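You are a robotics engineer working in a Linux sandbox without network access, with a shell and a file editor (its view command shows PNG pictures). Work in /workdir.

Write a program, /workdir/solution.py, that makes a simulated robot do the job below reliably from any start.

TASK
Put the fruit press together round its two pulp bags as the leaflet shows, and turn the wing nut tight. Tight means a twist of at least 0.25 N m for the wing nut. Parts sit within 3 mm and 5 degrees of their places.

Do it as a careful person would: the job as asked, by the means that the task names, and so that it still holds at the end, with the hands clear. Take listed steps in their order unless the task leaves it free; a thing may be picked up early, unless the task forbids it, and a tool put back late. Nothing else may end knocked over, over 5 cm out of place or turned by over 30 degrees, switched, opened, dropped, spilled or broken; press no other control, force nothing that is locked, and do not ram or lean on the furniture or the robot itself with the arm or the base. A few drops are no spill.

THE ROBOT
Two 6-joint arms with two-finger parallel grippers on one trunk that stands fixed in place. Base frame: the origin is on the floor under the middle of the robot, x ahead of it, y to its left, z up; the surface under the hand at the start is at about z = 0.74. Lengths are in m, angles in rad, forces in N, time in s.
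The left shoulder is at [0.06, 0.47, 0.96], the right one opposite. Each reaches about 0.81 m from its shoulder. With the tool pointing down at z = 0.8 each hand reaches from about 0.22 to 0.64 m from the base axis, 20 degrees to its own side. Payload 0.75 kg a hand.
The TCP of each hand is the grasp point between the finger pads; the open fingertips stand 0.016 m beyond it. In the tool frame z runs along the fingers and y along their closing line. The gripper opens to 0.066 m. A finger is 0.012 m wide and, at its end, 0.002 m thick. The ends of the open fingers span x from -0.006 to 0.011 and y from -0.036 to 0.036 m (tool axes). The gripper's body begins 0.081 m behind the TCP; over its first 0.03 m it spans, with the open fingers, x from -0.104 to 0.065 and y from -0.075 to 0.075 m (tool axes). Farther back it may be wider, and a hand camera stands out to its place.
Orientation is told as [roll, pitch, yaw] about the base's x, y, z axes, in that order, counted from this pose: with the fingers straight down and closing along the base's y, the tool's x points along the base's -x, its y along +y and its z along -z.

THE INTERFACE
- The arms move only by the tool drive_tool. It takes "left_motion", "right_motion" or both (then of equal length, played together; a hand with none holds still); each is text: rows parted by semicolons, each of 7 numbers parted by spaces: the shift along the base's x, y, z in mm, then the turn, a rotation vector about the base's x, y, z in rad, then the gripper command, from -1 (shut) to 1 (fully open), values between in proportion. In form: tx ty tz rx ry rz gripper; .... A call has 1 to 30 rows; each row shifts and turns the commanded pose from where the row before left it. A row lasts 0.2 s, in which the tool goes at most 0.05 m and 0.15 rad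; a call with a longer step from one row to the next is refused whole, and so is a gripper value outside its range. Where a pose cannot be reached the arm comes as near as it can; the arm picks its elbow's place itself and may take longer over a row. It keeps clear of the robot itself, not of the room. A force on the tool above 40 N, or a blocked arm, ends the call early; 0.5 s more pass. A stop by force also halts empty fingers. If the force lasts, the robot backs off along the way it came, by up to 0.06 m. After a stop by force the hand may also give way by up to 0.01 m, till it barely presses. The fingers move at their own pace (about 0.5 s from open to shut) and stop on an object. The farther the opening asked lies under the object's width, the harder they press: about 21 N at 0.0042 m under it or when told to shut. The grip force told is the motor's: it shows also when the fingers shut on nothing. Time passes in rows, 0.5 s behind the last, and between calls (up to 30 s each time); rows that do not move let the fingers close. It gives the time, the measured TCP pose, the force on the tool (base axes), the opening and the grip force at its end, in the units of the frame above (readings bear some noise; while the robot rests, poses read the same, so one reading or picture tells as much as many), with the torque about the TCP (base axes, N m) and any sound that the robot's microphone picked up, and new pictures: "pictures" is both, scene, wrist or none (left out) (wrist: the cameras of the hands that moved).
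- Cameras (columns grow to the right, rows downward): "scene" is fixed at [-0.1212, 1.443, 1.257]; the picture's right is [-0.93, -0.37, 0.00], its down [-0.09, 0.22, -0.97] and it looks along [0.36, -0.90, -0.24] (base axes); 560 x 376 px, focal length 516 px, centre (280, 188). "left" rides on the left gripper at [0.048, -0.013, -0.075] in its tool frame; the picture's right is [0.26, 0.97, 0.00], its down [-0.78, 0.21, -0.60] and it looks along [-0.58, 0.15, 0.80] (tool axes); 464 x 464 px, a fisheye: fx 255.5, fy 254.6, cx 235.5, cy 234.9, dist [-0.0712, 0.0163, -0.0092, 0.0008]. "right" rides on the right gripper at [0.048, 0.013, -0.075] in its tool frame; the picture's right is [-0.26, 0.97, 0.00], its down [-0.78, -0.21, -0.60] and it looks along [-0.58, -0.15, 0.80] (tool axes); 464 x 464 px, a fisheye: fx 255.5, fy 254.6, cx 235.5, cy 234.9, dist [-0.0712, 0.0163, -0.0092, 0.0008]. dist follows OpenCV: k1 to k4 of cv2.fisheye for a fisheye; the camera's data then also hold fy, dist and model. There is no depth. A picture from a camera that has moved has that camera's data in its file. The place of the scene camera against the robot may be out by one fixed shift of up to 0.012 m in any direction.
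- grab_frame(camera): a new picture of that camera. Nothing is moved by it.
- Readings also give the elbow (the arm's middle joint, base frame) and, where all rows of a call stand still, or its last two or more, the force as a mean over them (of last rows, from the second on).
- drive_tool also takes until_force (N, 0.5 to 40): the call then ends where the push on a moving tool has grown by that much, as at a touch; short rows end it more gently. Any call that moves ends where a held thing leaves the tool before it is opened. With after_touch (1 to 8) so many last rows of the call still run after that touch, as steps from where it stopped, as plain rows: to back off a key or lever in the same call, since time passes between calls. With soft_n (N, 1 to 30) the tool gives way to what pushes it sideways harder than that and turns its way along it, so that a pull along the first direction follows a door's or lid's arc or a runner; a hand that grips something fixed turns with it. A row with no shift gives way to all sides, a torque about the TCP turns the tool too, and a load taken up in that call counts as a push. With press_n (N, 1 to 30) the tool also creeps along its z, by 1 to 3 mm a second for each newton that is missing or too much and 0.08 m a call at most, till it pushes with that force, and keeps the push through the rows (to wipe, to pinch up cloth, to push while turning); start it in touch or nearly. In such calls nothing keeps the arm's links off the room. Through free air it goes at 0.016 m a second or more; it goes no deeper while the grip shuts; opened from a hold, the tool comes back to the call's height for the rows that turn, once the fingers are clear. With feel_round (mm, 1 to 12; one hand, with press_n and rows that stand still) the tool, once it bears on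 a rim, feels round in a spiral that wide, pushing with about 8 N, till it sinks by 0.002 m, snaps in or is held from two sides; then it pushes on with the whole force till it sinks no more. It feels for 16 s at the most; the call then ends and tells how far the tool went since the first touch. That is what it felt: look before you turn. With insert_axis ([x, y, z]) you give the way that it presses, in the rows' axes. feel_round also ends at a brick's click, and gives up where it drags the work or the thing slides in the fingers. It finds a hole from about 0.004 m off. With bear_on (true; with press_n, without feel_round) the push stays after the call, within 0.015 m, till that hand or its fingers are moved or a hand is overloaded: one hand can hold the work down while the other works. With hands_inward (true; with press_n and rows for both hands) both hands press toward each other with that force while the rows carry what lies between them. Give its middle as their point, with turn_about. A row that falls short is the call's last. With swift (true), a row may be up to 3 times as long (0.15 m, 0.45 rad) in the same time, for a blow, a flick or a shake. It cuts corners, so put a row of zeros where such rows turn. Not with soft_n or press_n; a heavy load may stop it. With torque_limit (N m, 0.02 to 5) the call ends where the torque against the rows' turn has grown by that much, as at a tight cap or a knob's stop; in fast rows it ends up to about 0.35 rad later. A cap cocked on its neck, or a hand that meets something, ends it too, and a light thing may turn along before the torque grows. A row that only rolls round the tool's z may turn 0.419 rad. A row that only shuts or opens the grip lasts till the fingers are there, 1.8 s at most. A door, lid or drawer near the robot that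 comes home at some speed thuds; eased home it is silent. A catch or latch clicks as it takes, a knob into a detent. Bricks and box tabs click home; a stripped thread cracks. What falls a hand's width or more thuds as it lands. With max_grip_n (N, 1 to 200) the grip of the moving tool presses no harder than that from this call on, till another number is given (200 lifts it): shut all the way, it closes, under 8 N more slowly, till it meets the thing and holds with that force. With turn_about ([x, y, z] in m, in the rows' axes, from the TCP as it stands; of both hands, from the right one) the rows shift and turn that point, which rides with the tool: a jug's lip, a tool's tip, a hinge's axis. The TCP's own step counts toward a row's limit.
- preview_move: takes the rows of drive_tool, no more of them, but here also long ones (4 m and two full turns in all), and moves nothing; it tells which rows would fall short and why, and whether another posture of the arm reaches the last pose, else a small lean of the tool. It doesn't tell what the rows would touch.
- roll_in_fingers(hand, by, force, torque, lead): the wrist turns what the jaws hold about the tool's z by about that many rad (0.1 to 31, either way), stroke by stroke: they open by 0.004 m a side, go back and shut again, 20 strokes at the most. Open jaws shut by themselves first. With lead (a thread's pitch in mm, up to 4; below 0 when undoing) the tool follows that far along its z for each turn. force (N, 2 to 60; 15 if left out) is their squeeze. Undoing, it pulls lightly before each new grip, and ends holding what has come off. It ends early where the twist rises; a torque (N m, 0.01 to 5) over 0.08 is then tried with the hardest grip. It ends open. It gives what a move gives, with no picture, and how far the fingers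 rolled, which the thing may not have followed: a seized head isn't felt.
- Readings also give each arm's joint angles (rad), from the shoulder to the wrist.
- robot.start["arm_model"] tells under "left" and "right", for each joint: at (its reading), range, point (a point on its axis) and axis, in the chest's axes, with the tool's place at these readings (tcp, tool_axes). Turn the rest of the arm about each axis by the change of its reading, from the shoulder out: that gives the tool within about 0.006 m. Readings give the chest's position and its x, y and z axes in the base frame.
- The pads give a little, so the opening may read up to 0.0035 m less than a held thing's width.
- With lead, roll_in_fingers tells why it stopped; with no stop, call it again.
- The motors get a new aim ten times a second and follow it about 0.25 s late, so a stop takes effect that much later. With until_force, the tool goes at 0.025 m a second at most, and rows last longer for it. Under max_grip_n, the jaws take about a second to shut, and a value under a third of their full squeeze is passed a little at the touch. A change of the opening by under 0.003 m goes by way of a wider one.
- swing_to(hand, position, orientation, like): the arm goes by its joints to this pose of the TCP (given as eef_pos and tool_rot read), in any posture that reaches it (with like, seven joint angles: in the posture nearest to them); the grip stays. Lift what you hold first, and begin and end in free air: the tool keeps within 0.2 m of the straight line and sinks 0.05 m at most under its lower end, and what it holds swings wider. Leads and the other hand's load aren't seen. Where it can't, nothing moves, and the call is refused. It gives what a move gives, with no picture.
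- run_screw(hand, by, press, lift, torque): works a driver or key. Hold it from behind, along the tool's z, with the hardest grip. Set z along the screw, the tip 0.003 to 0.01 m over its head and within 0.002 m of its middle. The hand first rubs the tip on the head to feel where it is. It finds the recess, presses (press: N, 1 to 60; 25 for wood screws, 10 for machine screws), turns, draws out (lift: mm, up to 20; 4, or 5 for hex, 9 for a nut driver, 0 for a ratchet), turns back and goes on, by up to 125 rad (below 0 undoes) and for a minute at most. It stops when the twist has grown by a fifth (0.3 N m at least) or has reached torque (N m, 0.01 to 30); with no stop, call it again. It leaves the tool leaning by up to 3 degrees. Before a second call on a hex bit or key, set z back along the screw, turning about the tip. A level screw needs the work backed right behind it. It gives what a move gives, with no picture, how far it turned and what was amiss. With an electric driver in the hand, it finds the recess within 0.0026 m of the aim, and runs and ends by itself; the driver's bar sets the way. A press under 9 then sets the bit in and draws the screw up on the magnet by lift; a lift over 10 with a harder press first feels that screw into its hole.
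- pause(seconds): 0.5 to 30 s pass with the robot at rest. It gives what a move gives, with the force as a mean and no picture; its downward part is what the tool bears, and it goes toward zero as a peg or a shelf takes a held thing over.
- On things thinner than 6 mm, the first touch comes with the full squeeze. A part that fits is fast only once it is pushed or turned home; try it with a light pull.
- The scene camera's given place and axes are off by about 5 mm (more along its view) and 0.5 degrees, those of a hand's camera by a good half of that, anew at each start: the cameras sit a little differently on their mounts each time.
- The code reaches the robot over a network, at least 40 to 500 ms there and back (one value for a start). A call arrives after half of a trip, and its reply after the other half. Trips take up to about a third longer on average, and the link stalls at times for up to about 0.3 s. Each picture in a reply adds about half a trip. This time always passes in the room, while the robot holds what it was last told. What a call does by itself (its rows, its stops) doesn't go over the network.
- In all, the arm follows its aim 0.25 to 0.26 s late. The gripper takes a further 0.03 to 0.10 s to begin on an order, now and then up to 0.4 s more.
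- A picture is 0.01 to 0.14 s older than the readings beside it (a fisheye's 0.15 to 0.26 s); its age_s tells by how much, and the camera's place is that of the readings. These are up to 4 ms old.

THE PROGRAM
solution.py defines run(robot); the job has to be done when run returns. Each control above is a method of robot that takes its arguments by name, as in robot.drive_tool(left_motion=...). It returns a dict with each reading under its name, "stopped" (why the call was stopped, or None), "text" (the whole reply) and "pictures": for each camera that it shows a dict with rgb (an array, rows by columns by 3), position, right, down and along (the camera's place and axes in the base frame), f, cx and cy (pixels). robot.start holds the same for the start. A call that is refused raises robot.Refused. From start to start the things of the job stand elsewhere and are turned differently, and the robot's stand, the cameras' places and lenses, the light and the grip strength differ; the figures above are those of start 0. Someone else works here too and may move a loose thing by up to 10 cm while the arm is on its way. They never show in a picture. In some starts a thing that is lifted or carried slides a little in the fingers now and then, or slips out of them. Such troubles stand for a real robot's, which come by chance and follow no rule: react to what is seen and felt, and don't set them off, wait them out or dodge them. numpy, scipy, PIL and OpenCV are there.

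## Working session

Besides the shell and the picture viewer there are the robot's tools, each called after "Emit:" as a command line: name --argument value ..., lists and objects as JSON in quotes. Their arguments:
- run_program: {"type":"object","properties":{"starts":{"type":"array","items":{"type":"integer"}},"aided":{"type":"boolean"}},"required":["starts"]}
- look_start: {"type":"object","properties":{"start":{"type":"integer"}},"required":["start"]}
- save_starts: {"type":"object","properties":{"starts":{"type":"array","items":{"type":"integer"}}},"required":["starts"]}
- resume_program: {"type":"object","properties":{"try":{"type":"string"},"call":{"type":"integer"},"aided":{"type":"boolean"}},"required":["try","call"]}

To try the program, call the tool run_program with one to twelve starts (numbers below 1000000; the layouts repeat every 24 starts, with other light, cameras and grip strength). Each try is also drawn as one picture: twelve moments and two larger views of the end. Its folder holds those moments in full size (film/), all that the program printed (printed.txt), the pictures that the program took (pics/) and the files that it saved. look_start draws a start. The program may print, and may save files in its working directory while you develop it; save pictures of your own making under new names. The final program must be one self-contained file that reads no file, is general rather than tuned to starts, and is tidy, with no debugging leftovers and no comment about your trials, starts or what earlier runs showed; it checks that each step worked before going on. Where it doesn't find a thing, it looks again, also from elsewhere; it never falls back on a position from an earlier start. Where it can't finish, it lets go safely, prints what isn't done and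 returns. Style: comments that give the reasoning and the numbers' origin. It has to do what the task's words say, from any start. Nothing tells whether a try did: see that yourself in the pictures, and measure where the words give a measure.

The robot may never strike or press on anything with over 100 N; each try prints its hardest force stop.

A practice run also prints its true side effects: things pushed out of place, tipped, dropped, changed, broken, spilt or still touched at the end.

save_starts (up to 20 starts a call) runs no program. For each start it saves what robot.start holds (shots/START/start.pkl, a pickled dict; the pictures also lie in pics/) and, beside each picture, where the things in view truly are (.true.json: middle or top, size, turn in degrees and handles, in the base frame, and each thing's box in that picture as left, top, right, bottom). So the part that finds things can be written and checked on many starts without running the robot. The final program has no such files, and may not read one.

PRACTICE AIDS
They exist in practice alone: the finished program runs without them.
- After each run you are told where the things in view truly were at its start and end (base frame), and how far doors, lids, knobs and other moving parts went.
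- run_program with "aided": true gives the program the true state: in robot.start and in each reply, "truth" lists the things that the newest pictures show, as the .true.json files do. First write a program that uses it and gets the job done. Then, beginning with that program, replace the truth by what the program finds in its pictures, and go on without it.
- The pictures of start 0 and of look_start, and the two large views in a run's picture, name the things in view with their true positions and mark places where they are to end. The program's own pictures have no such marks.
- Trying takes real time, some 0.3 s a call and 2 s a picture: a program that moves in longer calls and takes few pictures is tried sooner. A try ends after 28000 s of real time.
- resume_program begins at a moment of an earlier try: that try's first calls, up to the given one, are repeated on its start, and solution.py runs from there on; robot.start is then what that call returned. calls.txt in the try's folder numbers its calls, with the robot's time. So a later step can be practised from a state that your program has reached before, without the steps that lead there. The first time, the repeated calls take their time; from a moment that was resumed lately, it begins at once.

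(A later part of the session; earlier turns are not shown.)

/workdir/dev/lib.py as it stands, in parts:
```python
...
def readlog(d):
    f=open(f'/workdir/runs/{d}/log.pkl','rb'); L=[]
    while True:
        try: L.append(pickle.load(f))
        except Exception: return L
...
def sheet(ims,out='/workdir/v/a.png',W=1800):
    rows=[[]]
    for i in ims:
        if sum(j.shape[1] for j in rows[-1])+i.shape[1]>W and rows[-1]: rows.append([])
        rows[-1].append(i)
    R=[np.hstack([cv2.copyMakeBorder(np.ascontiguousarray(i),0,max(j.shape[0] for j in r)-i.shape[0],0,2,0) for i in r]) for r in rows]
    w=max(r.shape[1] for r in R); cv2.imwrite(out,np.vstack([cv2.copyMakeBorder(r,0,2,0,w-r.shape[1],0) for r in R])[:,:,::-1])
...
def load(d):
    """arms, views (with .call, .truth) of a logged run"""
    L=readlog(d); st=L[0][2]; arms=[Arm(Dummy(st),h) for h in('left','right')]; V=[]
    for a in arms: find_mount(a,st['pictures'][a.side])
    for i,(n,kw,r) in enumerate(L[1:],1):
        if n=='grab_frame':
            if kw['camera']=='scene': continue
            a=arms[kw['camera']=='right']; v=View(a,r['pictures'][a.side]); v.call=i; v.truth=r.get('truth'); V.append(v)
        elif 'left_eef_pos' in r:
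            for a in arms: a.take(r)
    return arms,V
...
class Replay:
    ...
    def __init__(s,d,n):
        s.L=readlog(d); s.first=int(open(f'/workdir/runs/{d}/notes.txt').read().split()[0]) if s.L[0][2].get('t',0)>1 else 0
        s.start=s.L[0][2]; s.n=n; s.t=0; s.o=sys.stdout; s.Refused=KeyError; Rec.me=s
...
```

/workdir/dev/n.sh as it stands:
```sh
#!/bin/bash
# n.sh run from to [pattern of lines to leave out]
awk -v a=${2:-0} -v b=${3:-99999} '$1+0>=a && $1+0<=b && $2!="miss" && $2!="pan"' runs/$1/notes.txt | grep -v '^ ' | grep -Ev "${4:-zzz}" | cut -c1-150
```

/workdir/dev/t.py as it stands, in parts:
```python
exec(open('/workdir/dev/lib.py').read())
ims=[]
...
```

View /workdir/v/a.png

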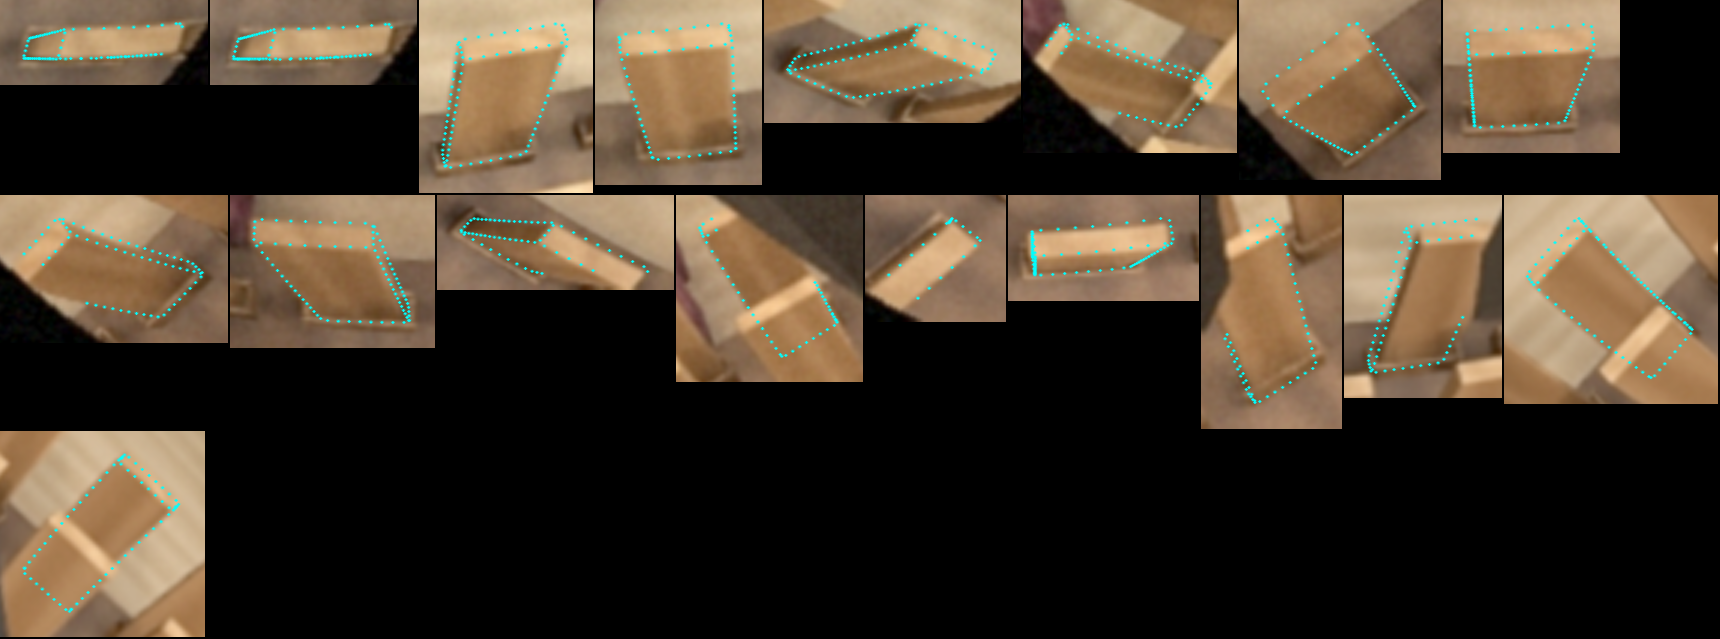

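Emit:
run_program --starts '[2,14,17,20]' --aided true

```text
start 2: the program ran to its end; ended at 948 s after 579 calls; force stops 0; side effects: pr plate is still touched; picture: runs/019_start2/film.png
truly, at the start (base frame, m): press pan middle [0.45, 0.02, 0.84], turned -90.0 degrees; drain screen middle [0.277, -0.183, 0.761], turned -133.0 degrees; pulp bag middle [0.623, 0.427, 0.78], turned 0.0 degrees; pulp bag middle [0.365, 0.196, 0.79], turned 84.0 degrees; stave middle [0.54, 0.418, 0.805], turned -90.0 degrees; stave middle [0.54, 0.346, 0.805], turned -90.0 degrees; stave middle [0.54, 0.274, 0.805], turned -90.0 degrees; stave middle [0.54, 0.202, 0.805], turned -90.0 degrees; stave middle [0.475, 0.418, 0.805], turned -90.0 degrees; stave middle [0.475, 0.346, 0.805], turned -90.0 degrees; stave middle [0.475, 0.274, 0.805], turned -90.0 degrees; stave middle [0.475, 0.202, 0.805], turned -90.0 degrees; basket hoop middle [0.48, -0.225, 0.77], turned -90.0 degrees; pressing plate middle [0.337, -0.416, 0.774], turned 10.0 degrees; thrust washer middle [0.393, 0.544, 0.743], turned -178.0 degrees; wing nut middle [0.455, 0.484, 0.758], turned -8.0 degrees
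truly, at the end (base frame, m): press pan middle [0.334, 0.062, 0.84], turned -85.0 degrees; drain screen middle [0.351, 0.063, 0.796], turned -177.0 degrees; pulp bag middle [0.38, 0.063, 0.828], turned -90.0 degrees; pulp bag middle [0.325, 0.059, 0.828], turned 95.0 degrees; stave middle [0.355, 0.001, 0.84], turned 5.0 degrees; stave middle [0.39, 0.111, 0.84], turned -40.0 degrees; stave middle [0.398, 0.023, 0.84], turned -130.0 degrees; stave middle [0.412, 0.068, 0.84], turned -85.0 degrees; stave middle [0.287, 0.058, 0.84], turned -85.0 degrees; stave middle [0.309, 0.016, 0.84], turned -40.0 degrees; stave middle [0.345, 0.125, 0.84], turned -175.0 degrees; stave middle [0.302, 0.104, 0.84], turned -130.0 degrees; basket hoop middle [0.35, 0.065, 0.898], turned -85.0 degrees; pressing plate middle [0.207, -0.721, 1.087], turned 21.0 degrees; thrust washer middle [0.393, 0.544, 0.743], turned -178.0 degrees; wing nut middle [0.455, 0.484, 0.758], turned -8.0 degrees
pressing plate 8

start 14: the program ran to its end; ended at 1026 s after 595 calls; force stops 0; side effects: pr plate is still touched; picture: runs/019_start14/film.png
truly, at the start (base frame, m): press pan middle [0.543, 0.03, 0.84], turned -90.0 degrees; drain screen middle [0.407, -0.236, 0.761], turned 86.0 degrees; pulp bag middle [0.497, 0.481, 0.786], turned -76.0 degrees; pulp bag middle [0.471, 0.24, 0.79], turned 150.0 degrees; stave middle [0.632, 0.423, 0.805], turned -87.0 degrees; stave middle [0.635, 0.351, 0.805], turned -87.0 degrees; stave middle [0.638, 0.279, 0.805], turned -87.0 degrees; stave middle [0.642, 0.207, 0.805], turned -87.0 degrees; stave middle [0.567, 0.42, 0.805], turned -87.0 degrees; stave middle [0.57, 0.348, 0.805], turned -87.0 degrees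; stave middle [0.574, 0.276, 0.805], turned -87.0 degrees; stave middle [0.577, 0.204, 0.805], turned -87.0 degrees; basket hoop middle [0.6, -0.307, 0.77], turned 59.0 degrees; pressing plate middle [0.371, -0.414, 0.774], turned 40.0 degrees; thrust washer middle [0.337, 0.101, 0.743], turned -52.0 degrees; wing nut middle [0.328, 0.348, 0.762], turned 78.0 degrees
truly, at the end (base frame, m): press pan middle [0.355, 0.079, 0.84], turned -77.0 degrees; pulp bag middle [0.398, 0.087, 0.828], turned -78.0 degrees; stave middle [0.43, 0.097, 0.84], turned -77.0 degrees; stave middle [0.356, 0.144, 0.84], turned -167.0 degrees; stave middle [0.317, 0.116, 0.84], turned -122.0 degrees; stave middle [0.403, 0.135, 0.84], turned 148.0 degrees; stave middle [0.384, 0.023, 0.84], turned 13.0 degrees; stave middle [0.423, 0.05, 0.84], turned -122.0 degrees; basket hoop middle [0.373, 0.085, 0.898], turned 103.0 degrees; pressing plate middle [0.203, -0.726, 1.084], turned 58.0 degrees; stave rack middle [0.505, 0.311, 0.752], turned -88.0 degrees; muslin middle [0.45, -0.683, 0.759], its own corners [[0.355, -0.723, 0.741], [0.398, -0.65, 0.741], [0.503, -0.659, 0.741], [0.444, -0.754, 0.742]], 23% lying open
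pressing plate 8

start 17: the program ran to its end; ended at 1432 s after 720 calls; force stops 0; side effects: pr stave5 on the floor; pr plate is still touched; picture: runs/019_start17/film.png
truly, at the start (base frame, m): press pan middle [0.505, -0.022, 0.84], turned -87.0 degrees; drain screen middle [0.374, -0.286, 0.761], turned 73.0 degrees; pulp bag middle [0.467, 0.441, 0.78], turned 175.0 degrees; pulp bag middle [0.391, 0.26, 0.79], turned 91.0 degrees; stave middle [0.59, 0.368, 0.805], turned -90.0 degrees; stave middle [0.59, 0.296, 0.805], turned -90.0 degrees; stave middle [0.59, 0.224, 0.805], turned -90.0 degrees; stave middle [0.59, 0.152, 0.805], turned -90.0 degrees; stave middle [0.525, 0.368, 0.805], turned -90.0 degrees; stave middle [0.525, 0.296, 0.805], turned -90.0 degrees; stave middle [0.525, 0.224, 0.805], turned -90.0 degrees; stave middle [0.525, 0.152, 0.805], turned -90.0 degrees; basket hoop middle [0.579, -0.378, 0.77], turned -41.0 degrees; pressing plate middle [0.336, -0.438, 0.775], turned 153.0 degrees; thrust washer middle [0.404, 0.363, 0.753], turned -147.0 degrees; wing nut middle [0.301, 0.093, 0.758], turned 34.0 degrees
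truly, at the end (base frame, m): press pan middle [0.344, -0.069, 0.84], turned -98.0 degrees; pulp bag middle [0.329, -0.068, 0.828], turned 88.0 degrees; pulp bag middle [0.385, -0.075, 0.828], turned -97.0 degrees; stave middle [0.291, -0.088, 0.842], turned -95.0 degrees; stave middle [0.409, -0.033, 0.84], turned -53.0 degrees; stave middle [0.312, -0.109, 0.841], turned -53.0 degrees; stave middle [0.397, -0.121, 0.84], turned -142.0 degrees; stave middle [0.351, -0.132, 0.84], turned 172.0 degrees; stave middle [0.295, -0.047, 0.004], turned -158.0 degrees; stave middle [0.367, -0.009, 0.84], turned -8.0 degrees; stave middle [0.422, -0.079, 0.84], turned -98.0 degrees; basket hoop middle [0.364, -0.068, 0.898], turned 82.0 degrees; pressing plate middle [0.24, -0.092, 1.017], turned 83.0 degrees; thrust washer middle [0.404, 0.363, 0.753], turned -147.0 degrees; wing nut middle [0.301, 0.093, 0.758], turned 34.0 degrees; hoop board middle [0.462, -0.332, 0.745], turned -93.0 degrees
pressing plate 8

start 20: the program ran to its end; ended at 2255 s after 1182 calls; force stops 0; side effects: none; picture: runs/019_start20/film.png
truly, at the start (base frame, m): press pan middle [0.49, -0.036, 0.84], turned -86.0 degrees; drain screen middle [0.348, -0.28, 0.761], turned -137.0 degrees; pulp bag middle [0.434, 0.34, 0.79], turned -92.0 degrees; pulp bag middle [0.429, 0.196, 0.79], turned -92.0 degrees; stave middle [0.588, 0.37, 0.805], turned -92.0 degrees; stave middle [0.585, 0.298, 0.805], turned -92.0 degrees; stave middle [0.582, 0.226, 0.805], turned -92.0 degrees; stave middle [0.58, 0.154, 0.805], turned -92.0 degrees; stave middle [0.523, 0.373, 0.805], turned -92.0 degrees; stave middle [0.52, 0.301, 0.805], turned -92.0 degrees; stave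 middle [0.517, 0.229, 0.805], turned -92.0 degrees; stave middle [0.515, 0.157, 0.805], turned -92.0 degrees; basket hoop middle [0.608, -0.39, 0.77], turned -162.0 degrees; pressing plate middle [0.376, -0.464, 0.775], turned -113.0 degrees; thrust washer middle [0.309, 0.228, 0.753], turned -33.0 degrees; wing nut middle [0.33, 0.399, 0.768], turned 36.0 degrees
truly, at the end (base frame, m): press pan middle [0.339, -0.076, 0.84], turned -98.0 degrees; pulp bag middle [0.328, -0.076, 0.828], turned 82.0 degrees; pulp bag middle [0.384, -0.085, 0.828], turned -102.0 degrees; stave middle [0.393, -0.128, 0.84], turned -143.0 degrees; stave middle [0.404, -0.04, 0.84], turned -53.0 degrees; stave middle [0.305, -0.115, 0.84], turned -53.0 degrees; stave middle [0.416, -0.086, 0.84], turned -98.0 degrees; stave middle [0.293, -0.07, 0.84], turned -98.0 degrees; stave middle [0.346, -0.139, 0.84], turned 172.0 degrees; stave middle [0.317, -0.028, 0.84], turned -143.0 degrees; stave middle [0.363, -0.016, 0.84], turned -8.0 degrees; basket hoop middle [0.356, -0.076, 0.898], turned -98.0 degrees; pressing plate middle [0.355, -0.078, 0.893], turned -42.0 degrees; thrust washer middle [0.411, -0.007, 0.743], turned 88.0 degrees; wing nut middle [0.33, 0.399, 0.768], turned 36.0 degrees; fruit press leaflet middle [0.792, -0.051, 0.873], turned -85.0 degrees
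thrust washer 8
```

```bash
cd /workdir; for k in 2 14 17 20; do echo == $k; dev/n.sh 019_start$k 0 9999 | grep -E "TROUBLE|caught|felt|refound|stopped|relay" | cut -c1-120 | head -42; done
```

```text
== 2
172 caught 0.013 [-1.9 4.2 -18.5 18.4 6.4 -1.3]
183 caught 0.008 [-1.0 2.7 -11.7 14.1 9.6 -1.4]
251 caught -0.0015 [-2.2 2.4 -1.8 6.4 3.3 -1.2]
409 caught -0.0015 [-1.7 -3.1 -5.0 -29.4 9.2 -0.8]
419 caught -0.0015 [-0.5 -2.2 -4.8 -19.5 13.4 -0.3]
429 caught -0.0015 [0.2 -1.1 -4.4 -8.4 8.3 -0.6]
438 caught -0.0015 [-0.7 -1.8 -3.7 -7.1 0.7 -2.7]
455 TROUBLE the pan is not where it was
475 TROUBLE the pan is not to be seen
492 TROUBLE the pan is not to be seen
508 TROUBLE the pan is not to be seen
525 TROUBLE the pan is not to be seen
542 TROUBLE the pan is not to be seen
559 TROUBLE the pan is not to be seen
576 TROUBLE the pan is not to be seen
== 14
138 caught 0.149 [-0.9 -0.9 -155.0 -20.9 -2.4 3.0]
141 stopped stopped in row 1 (right hand): it sank and bears again, or is held from two sides; the commanded pose is now
141 felt [0.0 0.2 -137.5 -29.5 7.7 1.4]
201 caught 0.008 [-3.1 2.4 -12.8 18.9 8.8 1.8]
209 caught 0.008 [-3.4 2.4 -12.1 15.9 7.1 -8.1]
437 TROUBLE the basket hoop was missed by the fingers
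447 refound basket hoop 0.663 [-0.000 -0.002 0.019] 0.0145
455 TROUBLE the basket hoop was missed by the fingers
465 refound basket hoop 0.774 [-0.000 0.001 0.019] 0.0106
482 caught -0.0015 [-3.2 -1.9 -3.4 -6.7 17.6 -2.1]
503 TROUBLE the pan is not where it was
516 TROUBLE the pan is not where it was
530 TROUBLE the pan is not where it was
555 TROUBLE the pan is not to be seen
574 TROUBLE the pan is not to be seen
592 TROUBLE the pan is not to be seen
== 17
142 caught 0.013 [-2.3 4.0 -18.7 18.7 5.8 -7.6]
149 caught 0.013 [-1.9 3.6 -18.9 12.0 4.2 -3.0]
185 caught 0.006 [-3.3 3.1 -11.1 16.5 5.7 -5.1]
193 caught 0.004 [-3.2 2.7 -9.6 10.5 7.8 -0.9]
207 relay stave 3.7 0.34
259 relay stave 1.9 0.0113
287 caught -0.0015 [-1.5 6.0 -7.1 25.4 9.0 1.4]
296 caught -0.0015 [0.1 7.5 -7.3 25.2 8.6 -3.9]
447 caught -0.0015 [0.3 1.4 -2.1 14.5 -2.9 -2.7]
500 caught -0.0015 [-0.1 -2.6 -3.6 -1.3 0.6 0.5]
525 caught 0.005 [-4.5 0.7 -9.6 -12.8 13.9 -0.6]
538 caught 0.005 [-5.3 0.3 -9.5 -11.0 17.2 6.5]
549 caught 0.005 [-5.7 0.9 -10.5 -10.3 20.7 2.6]
580 TROUBLE the pan is not where it was
601 TROUBLE the pan is not to be seen
622 TROUBLE the pan is not to be seen
640 TROUBLE the pan is not to be seen
661 TROUBLE the pan is not to be seen
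679 TROUBLE the pan is not to be seen
700 TROUBLE the pan is not to be seen
718 TROUBLE the pan is not to be seen
== 20
167 caught 0.013 [-1.0 3.2 -18.8 14.8 5.6 -2.0]
174 caught 0.012 [-2.0 4.9 -20.8 17.5 2.9 -5.3]
182 caught 0.012 [-2.1 3.1 -18.3 13.2 8.7 7.0]
191 caught 0.012 [-1.7 2.0 -18.0 12.4 0.6 -4.4]
204 relay stave inf 0.0113
261 relay stave 3.2 0.0113
334 caught -0.0015 [-1.9 1.9 -1.9 6.7 -5.3 -6.0]
360 caught 0.0155 [-1.4 2.0 -19.6 4.8 2.3 -3.1]
397 caught 0.0155 [-0.4 2.9 -20.7 9.3 5.5 4.8]
509 caught -0.0015 [-2.1 -0.5 -2.6 1.0 4.5 -1.6]
542 relay thrust washer 1.7 2.1
556 TROUBLE the pan is not where it was
578 TROUBLE the pan is not to be seen
591 TROUBLE the pan is not where it was
598 stopped stopped in row 7 (left hand): the held thing left the tool; the commanded pose is now the measured one 0
598 TROUBLE the thrust washer slipped out of the fingers
624 TROUBLE the pan is not to be seen
642 refound thrust washer 0.889 [0.009 0.018 -0.010] 0.00846
642 relay thrust washer 2.1 2.3
655 TROUBLE the thrust washer was missed by the fingers
925 TROUBLE not to be found: thrust washer
1179 TROUBLE not to be found: thrust washer
```

```bash
cd /workdir && cat > dev/pv.py <<'E'
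"""pv.py scale run:call ...: the pictures of these calls, upright"""
exec(open('/workdir/dev/lib.py').read())
S=float(sys.argv[1]); ims=[]; C={}
for a in sys.argv[2:]:
    d,n=a.split(':'); d=d if '_' in d else last; last=d; n=int(n)
    if d not in C: C={d:readlog(d)}
    L=C[d]; w=open(f'/workdir/runs/{d}/notes.txt').read().split(); k=n-(int(w[0]) if w[1]=='resumed' else 0)
    while not L[k][2].get('pictures'): k-=1
    for p in L[k][2]['pictures'].values():
        im=cv2.resize((255*(p['rgb'][::-1,::-1]/255.)**.75).astype(np.uint8),None,fx=S,fy=S,interpolation=cv2.INTER_CUBIC); cv2.putText(im,a[-12:],(2,12),0,.45,(255,255,0)); ims.append(im)
sheet(ims,W=1900)
E
python dev/pv.py 1 019_start2:455 :458 019_start14:503 019_start20:521 :556 :591 :655 019_start14:432; for a in "2 440 462" "14 500 504" "20 515 560"; do set -- $a; awk -v a=$2 -v b=$3 '$1>=a&&$1<=b&&($2=="pan"||$2=="held"||$2=="check"||$2=="put")' runs/019_start$1/notes.txt | cut -c1-110; done
```

```text
442 pan 0.786 203 [0.0 0.2 0.3 0.8 -0.3 1.8]
442 check 0.559 0.775 167 [0.3 1.0 2.8 24.7 15.0 10.7]
452 held 0 1.8 1.9 0.53 0.827 111 [0.1 0.5 -0.8 -0.9 1.0 0.5]
452 put pressing plate right True 0.0435 0
455 held 0 1.8 1.9 0.636 0.849 111 [0.2 0.0 -0.1 0.4 2.5 -0.1]
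455 pan 0.741 56 [0.8 -0.6 0.2 1.6 1.2 3.6]
462 pan 0.384 365 [46.0 46.0 -0.5 0.7 0.6 -344.7]
462 pan 0.336 642 [-72.6 311.2 -1.2 -2.1 5.3 143.8]
500 held 0 1.8 1.8 0.611 0.82 119 [0.0 0.1 -0.7 1.3 0.5 -0.9]
500 put pressing plate right True 0.0397 0
503 held 0 1.8 1.9 0.626 0.839 120 [0.2 0.1 -0.2 -1.9 1.6 1.3]
503 pan 0.724 28 [0.1 -0.3 0.2 -0.2 0.2 -2.1]
524 held 0 1.8 1.8 0.417 0.835 106 [-0.0 0.3 -0.8 -3.3 1.2 0.7]
524 put pressing plate right True 0.0273 0
527 held 0 1.8 1.8 0.52 0.834 103 [0.3 -0.1 0.3 3.4 -0.4 -0.7]
527 pan 0.877 130 [-0.474 -0.559 -0.161 0.117 -0.241 0.560]
542 pan 0.739 152 [-0.4 -0.2 -0.3 2.9 0.3 -2.2]
542 check 0.53 0.855 134 [0.2 0.4 0.7 -1.8 -11.5 2.3]
553 held 0 1.9 2.0 0.57 0.945 55 [0.3 0.2 -2.4 -1.1 14.9 0.2]
553 put thrust washer left True 0.108 0
556 held 0 1.8 1.9 0.508 0.828 58 [0.8 -0.1 1.0 -5.4 18.7 2.4]
556 pan 0.806 62 [0.1 0.7 -0.1 -1.2 -0.7 -1.2]
```

View /workdir/v/a.png

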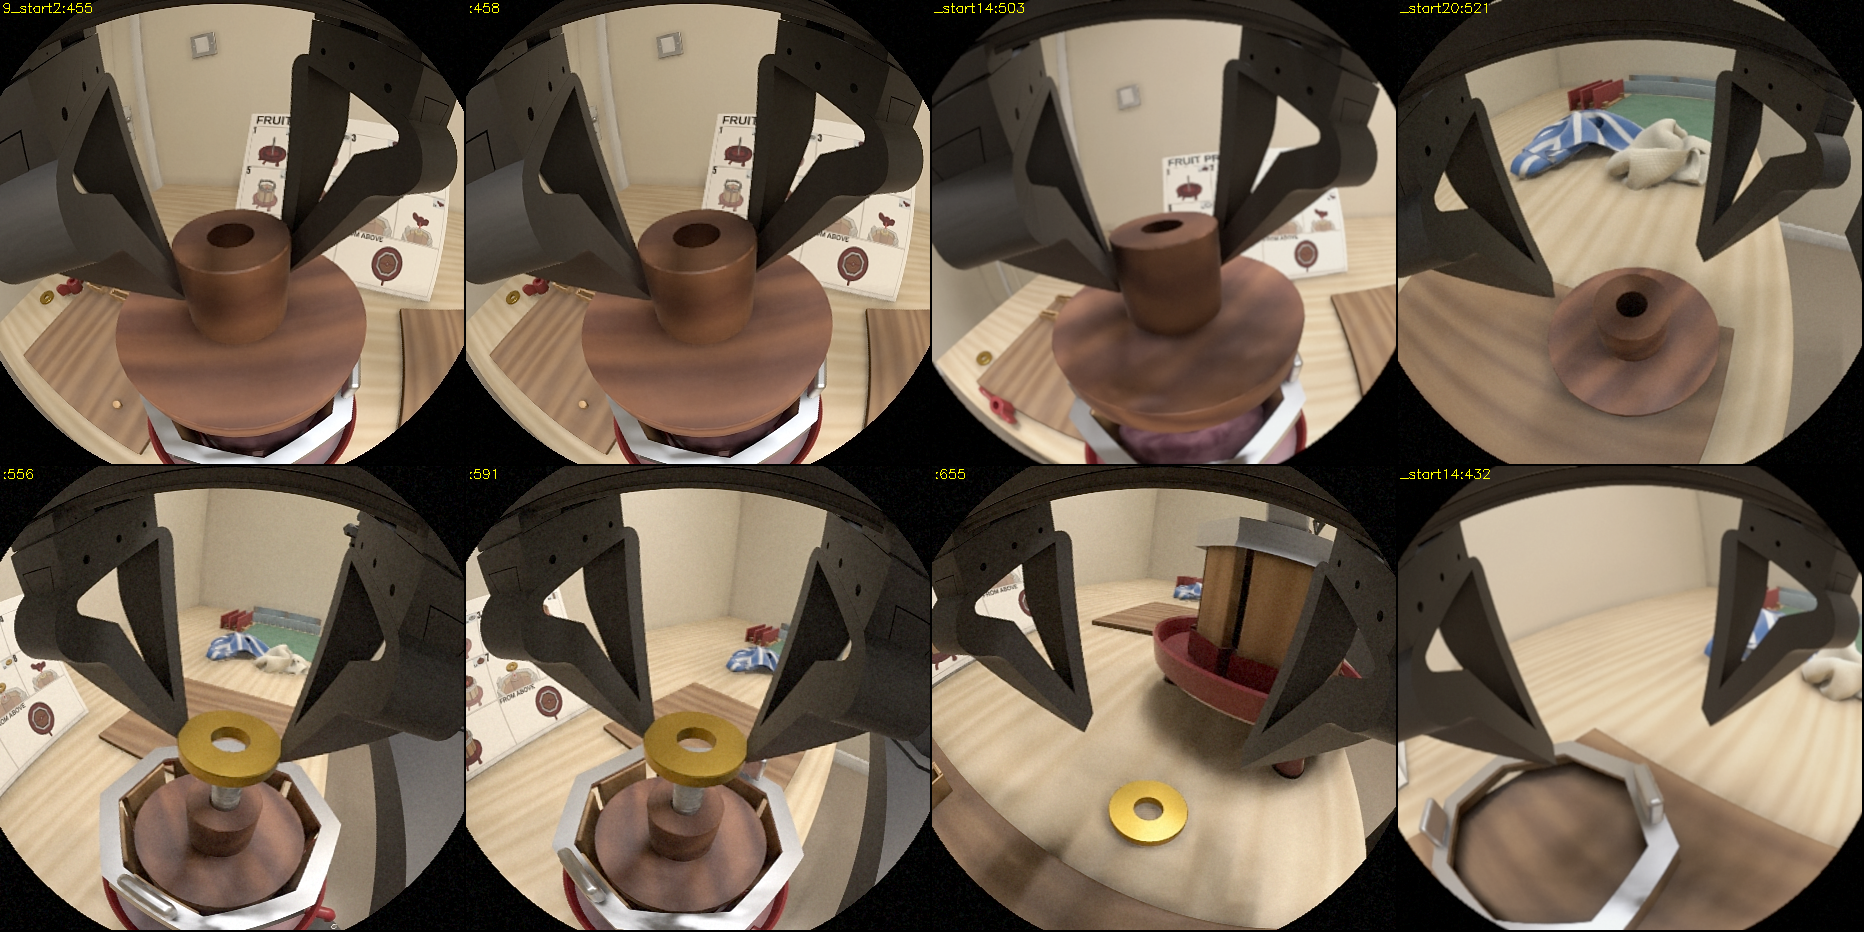

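```bash
cd /workdir && ls && wc -l src/*.py
```

```text
dev
pics
runs
shots
solution.py
src
start0
state_135.pkl
state_87.pkl
state_89.pkl
v
    34 src/00_head.py
   112 src/10_geometry.py
   210 src/20_arm.py
    47 src/25_hand.py
    36 src/27_colours.py
   297 src/30_shapes.py
   227 src/40_vision.py
   149 src/50_room.py
   214 src/55_finding.py
   245 src/60_eyes.py
   214 src/70_hands.py
   203 src/80_job.py
  1988 total
```

```bash
cd /workdir && cat src/00_head.py src/10_geometry.py src/20_arm.py
```

```text
"""Puts the fruit press together as its leaflet shows and turns the wing nut tight."""
import contextlib
import copy
import functools
import itertools
import math
from typing import NamedTuple

import cv2
import numpy as np
from numpy.linalg import norm
from scipy import ndimage
from scipy.linalg import block_diag
from scipy.optimize import linear_sum_assignment
from scipy.sparse.csgraph import dijkstra
from scipy.spatial.transform import Rotation


class Trouble(Exception):
    """A step did not work out; whoever catches this looks again and tries anew."""


class NoWay(Trouble):
    """The arms cannot do what was planned; nothing has been moved for it."""


class Lost(Trouble):
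    """A thing is not where it was thought to be; it will be looked for round its last pose."""

    def __init__(self, thing, how="is not where it was"):
        super().__init__("the %s %s" % (thing.shape.name, how))
        thing.lost = True


# ---------------------------------------------------------------- geometry
# Poses are 4 x 4 matrices. Most helpers also take whole stacks of them.
DEG = np.pi / 180
UP = np.array([0.0, 0.0, 1.0])
RANDOM = np.random.default_rng(0)


def rot(w):
    return Rotation.from_rotvec(w).as_matrix()


def rotvec(R):
    return Rotation.from_matrix(R).as_rotvec()


def about(axis, angle):
    angle = np.asarray(angle, float)
    i, j = (axis + 1) % 3, (axis + 2) % 3
    R = np.zeros(angle.shape + (3, 3))
    R[..., axis, axis] = 1
    R[..., i, i] = R[..., j, j] = np.cos(angle)
    R[..., j, i] = np.sin(angle)
    R[..., i, j] = -R[..., j, i]
    return R


def rx(angle):
    return about(0, angle)


def ry(angle):
    return about(1, angle)


def rz(angle):
    return about(2, angle)


def pose(p=(0, 0, 0), R=np.eye(3)):
    p = np.asarray(p, float)
    T = np.zeros(np.broadcast_shapes(p.shape[:-1], R.shape[:-2]) + (4, 4))
    T[..., :3, :3], T[..., :3, 3], T[..., 3, 3] = R, p, 1
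    return T


def inv(T):
    R = T[..., :3, :3].swapaxes(-1, -2)
    return pose(-(R @ T[..., :3, 3:])[..., 0], R)


def apply(T, points):
    """Points (n x 3, or a single one) carried by each of the poses T."""
    points = np.asarray(points, float)
    if points.ndim == 1:
        return T[..., :3, :3] @ points + T[..., :3, 3]
    return points @ T[..., :3, :3].swapaxes(-1, -2) + T[..., None, :3, 3]


def shifted(T, d):
    return pose(T[..., :3, 3] + d, T[..., :3, :3])


def nudged(T, x):
    """T shifted by x[:3] and turned by x[3:] about its own origin, both in the outer axes."""
    return pose(T[..., :3, 3] + x[..., :3], rot(x[..., 3:]) @ T[..., :3, :3])


def gap(A, B):
    """The nudge that takes B to A."""
    turn = A[..., :3, :3] @ B[..., :3, :3].swapaxes(-1, -2)
    return np.concatenate([A[..., :3, 3] - B[..., :3, 3], rotvec(turn)], -1)


def unit(v):
    v = np.asarray(v, float)
    return v / (norm(v, axis=-1, keepdims=True) + 1e-12)


def wrap(angle, period=2 * np.pi):
    return (angle + period / 2) % period - period / 2


def heading(angle):
    return rz(angle)[..., 0]


def yaw_of(T):
    return np.arctan2(T[..., 1, 0] - T[..., 0, 1], T[..., 0, 0] + T[..., 1, 1])


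def tilt_of(T):
    return np.arccos(np.clip(T[..., 2, 2], -1, 1))


def grid(*axes):
    """Every combination of the given values, one a row."""
    return np.stack(np.meshgrid(*axes, indexing="ij"), -1).reshape(-1, len(axes))


def spread(*sigmas):
    return np.diag(np.square(np.hstack(sigmas)))


def carried(doubt, frame, point):
    """The doubt (covariance) of a nudge about a frame's origin and along its axes, told about the
    point and along the outer axes."""
    R = frame[:3, :3]
    J = block_diag(R, R)
    J[:3, 3:] = np.cross(R.T, point - frame[:3, 3]).T
    return J @ doubt @ J.T


# ---------------------------------------------------------------- arms
# Link lengths and joint ranges as robot.start["arm_model"] tells them. The joints are waist,
# shoulder, elbow, forearm roll, wrist pitch and hand roll. The ranges are cut short of a
# stretched elbow and a straight wrist, where drive_tool cannot follow.
UPPER_ARM, ELBOW_OFFSET, FOREARM, HAND = 0.3, 0.05955, 0.3, 0.1998
LOWEST = np.array([-1.9, -1.2, 0.42, -2.2, 0.25, -2.9])
HIGHEST = np.array([1.9, 1.17, 2.75, 2.2, 2.1, 2.9])
DOWN = np.diag([-1.0, 1.0, -1.0])  # the tool's axes at roll = pitch = yaw = 0
FLANGE = ry(np.pi / 2)  # the tool's axes in those of the last link
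FULL_OPENING = 0.066


class Arm:
    """One arm. Its methods take true joint angles: the readings plus the calibrated offsets."""

    def __init__(self, robot, side):
        self.robot, self.side = robot, side
        self.sign = 1 if side == "left" else -1
        self.shoulder = np.array([0.06, 0.47 * self.sign, 0.96])
        self.offset = np.zeros(6)
        self.take(robot.start)
        self.aim = self.plan = None  # the commanded joint angles, and where the last move was meant to end
        self.lose_aim()
        self.grip = FULL_OPENING
        picture = robot.start["pictures"][side]
        axes = np.array([picture["right"], picture["down"], picture["along"]]).T
        self.mount = inv(self.fk(self.read)) @ pose(picture["position"], rot(rotvec(axes)))  # the fisheye's
        self.mount_doubt = None
        self.table_tint = None  # how the table looks in that camera
        self.parked = False
        self.load = None  # the thing that the hand holds, and its pose in the tool's axes
        self.load_width = 0.0

    def links(self, q):
        """The tool's pose, a point on each joint's axis, and the axes."""
        q = np.moveaxis(q, -1, 0)
        waist = rz(q[0])
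        upper = waist @ ry(q[1])
        fore = upper @ ry(q[2] - np.pi / 2)
        rolled = fore @ rx(q[3])
        hand = rolled @ ry(q[4]) @ rx(q[5])
        elbow = self.shoulder + upper @ [ELBOW_OFFSET, 0, UPPER_ARM]
        wrist = elbow + FOREARM * fore[..., 0]
        base = self.shoulder + 0 * elbow
        axes = [waist[..., 2], waist[..., 1], waist[..., 1], fore[..., 0], rolled[..., 1], hand[..., 0]]
        return (pose(wrist + HAND * hand[..., 0], hand @ FLANGE),
                np.stack([base, base, elbow, wrist, wrist, wrist], -2), np.stack(axes, -2))

    def fk(self, q):
        return self.links(q)[0]

    def ik(self, T):
        """Joint angles with the elbow up; NaN where the pose is out of reach."""
        x, y, z = np.moveaxis(T[..., :3, 3] - HAND * T[..., :3, 2] - self.shoulder, -1, 0)
        upper, kink = math.hypot(UPPER_ARM, ELBOW_OFFSET), math.atan2(ELBOW_OFFSET, UPPER_ARM)
        far = np.sqrt(x * x + y * y + z * z)
        with np.errstate(invalid="ignore"):
            rise = np.arccos((upper ** 2 + far ** 2 - FOREARM ** 2) / (2 * upper * far))
            elbow = np.arccos((far ** 2 - upper ** 2 - FOREARM ** 2) / (2 * upper * FOREARM)) + kink
        waist, shoulder = np.arctan2(y, x), np.arctan2(np.hypot(x, y), z) - rise - kink
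        M = (rz(waist) @ ry(shoulder + elbow - np.pi / 2)).swapaxes(-1, -2) @ T[..., :3, :3] @ FLANGE.T
        return np.stack([waist, shoulder, elbow, np.arctan2(M[..., 1, 0], -M[..., 2, 0]),
                         np.arccos(np.clip(M[..., 0, 0], -1, 1)),
                         np.arctan2(M[..., 0, 1], M[..., 0, 2])], -1)

    @staticmethod
    def slack(q):
        """How far the nearest joint is from the end of its range; below 0 if out of reach."""
        return np.nan_to_num(np.minimum(q - LOWEST, HIGHEST - q).min(-1), nan=-1.0)

    @property
    def q(self):
        return self.read + self.offset

    @property
    def tool(self):
        return self.fk(self.q)

    def take(self, reply):
        """Notes a reply's readings. The pose is read more finely than the joint angles are."""
        turn = Rotation.from_euler("xyz", reply[self.side + "_tool_rot"]).as_matrix()
        self.read = self.ik(pose(reply[self.side + "_eef_pos"], turn @ DOWN))
        self.opening = reply[self.side + "_opening"]
        self.reply = reply

    def friction(self, q):
        """A joint rests within sag +- play of its aim and moves only at the edge of that band.
        Both grow with the arm's reach at the shoulder (measured as reading minus command)."""
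        reach = norm((self.fk(q)[:3, 3] - self.shoulder)[:2])
        return (np.array([0, 0.003 + 0.036 * reach, 0.009, 0, 0.002, 0]),
                np.array([0.0035, 0.006 + 0.011 * reach, 0.0075, 0.001, 0.002, 0.001]))

    def sync(self):
        """Rows only add to the command, so swing_to sets it to a known pose, in free air."""
        aim = np.clip(self.read - self.friction(self.read)[0], LOWEST - 0.1, HIGHEST + 0.03)
        T = self.fk(aim)
        self.take(self.robot.swing_to(
            hand=self.side, position=T[:3, 3].tolist(), like=list(self.reply[self.side + "_joint angles"]),
            orientation=Rotation.from_matrix(T[:3, :3] @ DOWN).as_euler("xyz").tolist()))
        self.aim, self.aim_is_guess, self.plan = aim, False, self.q

    def drive(self, aims, pace=1.0, rest=0, **options):
        """Takes the command through the aims, straight in the joints; pace 1 is the top speed."""
        steps = []
        for aim in aims:
            for count in itertools.count(1):
                T = self.fk(np.linspace(self.aim, aim, count + 1))
                rows = gap(T[1:], T[:-1])
                if (norm(rows[:, :3], axis=1).max() < 0.048 * pace
                        and norm(rows[:, 3:], axis=1).max() < 0.145 * pace
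                        and np.abs(aim - self.aim).max() < 0.2 * count):
                    break
            steps.append(rows)
            self.aim = aim
        steps = np.vstack(steps + [np.zeros((rest, 6))]) * [1000, 1000, 1000, 1, 1, 1]
        jaws = 2 * self.grip / FULL_OPENING - 1
        rows = [" ".join("%.6f" % v for v in (*step, jaws)) for step in steps]
        for first in range(0, len(rows), 30):
            motion = {self.side + "_motion": ";".join(rows[first:first + 30])}
            self.take(self.robot.drive_tool(**motion, **options))
            stopped = self.reply["stopped"] or "out of reach" in self.reply["text"] and "out of reach"
            if stopped:
                self.lose_aim()
                note("stopped", stopped, self.opening)  #dev
            if self.load and self.opening < 0.6 * self.load_width:
                (thing, held), self.load = self.load, None
                thing.T = self.tool @ held
                raise Lost(thing, "slipped out of the fingers")
            if stopped and {"feel_round", "torque_limit"} & set(options):
                return  # such calls are meant to end like that
            if stopped:
                raise Trouble("the %s arm stopped (%s)" % (self.side, stopped))

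    def move(self, path, pace=1.0, rest=0, **options):
        """Follows the joint angles in path; each joint that has to move is led by its play."""
        aims = []
        for q in path:
            sag, play = self.friction(q)
            step = q - self.plan
            aims.append(q - self.offset - sag + np.sign(step) * (np.abs(step) > 0.001) * play)
            self.plan = q
        self.drive(aims, pace, rest, **options)

    def slide(self, shift, pace=0.4, rest=1):
        """Shifts the tool along a line, as far as the arm reaches."""
        shares = np.linspace(0, 1, 2 + int(norm(shift) / 0.015))[1:]
        path = self.ik(shifted(self.fk(self.plan), np.outer(shares, shift)))
        self.move(path[np.cumprod(self.slack(path) > -0.05) > 0], pace, rest)

    def sink(self, height, goal):
        """Lowers the tool till height() reads the goal; tells whether it got there. Friction may leave
        it some millimetres short, but then it follows a further push, which it does not if it is blocked."""
        self.slide((goal - height()) * UP, 0.25)
        for _ in range(3):
            before = height()
            if before < goal + 0.0025:
                break
            self.slide(-min(before - goal, 0.004) * UP, 0.25)
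            note("push", (before - goal) * 1e3, (height() - goal) * 1e3, self.reply[self.side + "_force"])  #dev
            if height() > before - 0.0012:
                break
        return height() < goal + 0.003

    def relax(self):
        """Takes the strain off the joints, which friction then holds where they are."""
        self.plan = self.q
        self.drive([self.read - self.friction(self.read)[0]], rest=1)

    def feel(self, force=4):
        """Lets the robot feel for the way in below, and follow it down till the load sinks no more."""
        self.drive([], rest=1, press_n=force, feel_round=5, insert_axis=[0, 0, -1])
        self.lose_aim()

    def lose_aim(self):
        self.aim, self.aim_is_guess, self.plan = self.read - self.friction(self.read)[0], True, self.q

    def miss(self, goal, point):
        """How far a point that rides with the tool, and the tool's axes, are from their goal."""
        return gap(goal @ pose(point), self.tool @ pose(point))

    def settle(self, goal, point, tolerance=0.0012):
        """Trims the tool onto the goal by its readings. The wrist does most of it, having the least
        play. Each trim leaves some of the miss, because every move ends about 0.8 mm off by chance."""
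        for gain in (0.85, 0.6, 0.5, 0.5):
            miss = self.miss(goal, point)
            note("miss", miss * 1e3)  #dev
            if norm(miss[:2]) < tolerance and abs(miss[2]) < 0.0025 and norm(miss[3:]) < 0.02:
                break
            tool, centres, axes = self.links(self.q)
            J = np.hstack([np.cross(axes, apply(tool, point) - centres), axes]).T
            freedom = spread(0.002, 0.003, 0.003, 0.008, 0.008, 0.008)
            leeway = spread(0.0003, 0.0003, 0.0005, 0.01, 0.01, 0.004)
            self.move([self.plan + gain * freedom @ J.T @ np.linalg.solve(J @ freedom @ J.T + leeway, miss)], rest=1)

    def approach(self, goal, point, tolerance=0.0012):
        """A short, straight move through free air, which ends trimmed."""
        start = self.fk(self.plan)
        way = gap(goal, self.tool)
        count = 1 + int(max(norm(way[:3]) / 0.015, norm(way[3:]) / 0.1))
        path = self.ik(nudged(start, np.outer(np.arange(1, count + 1) / count, way)))
        if np.isnan(path).any():
            raise NoWay("the %s arm cannot reach that far" % self.side)
        self.move(path, 0.4, rest=1)
        self.settle(goal, point, tolerance)

    def set_grip(self, opening, **options):
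        self.grip = min(opening, FULL_OPENING)
        self.drive([], rest=1, **options)
```

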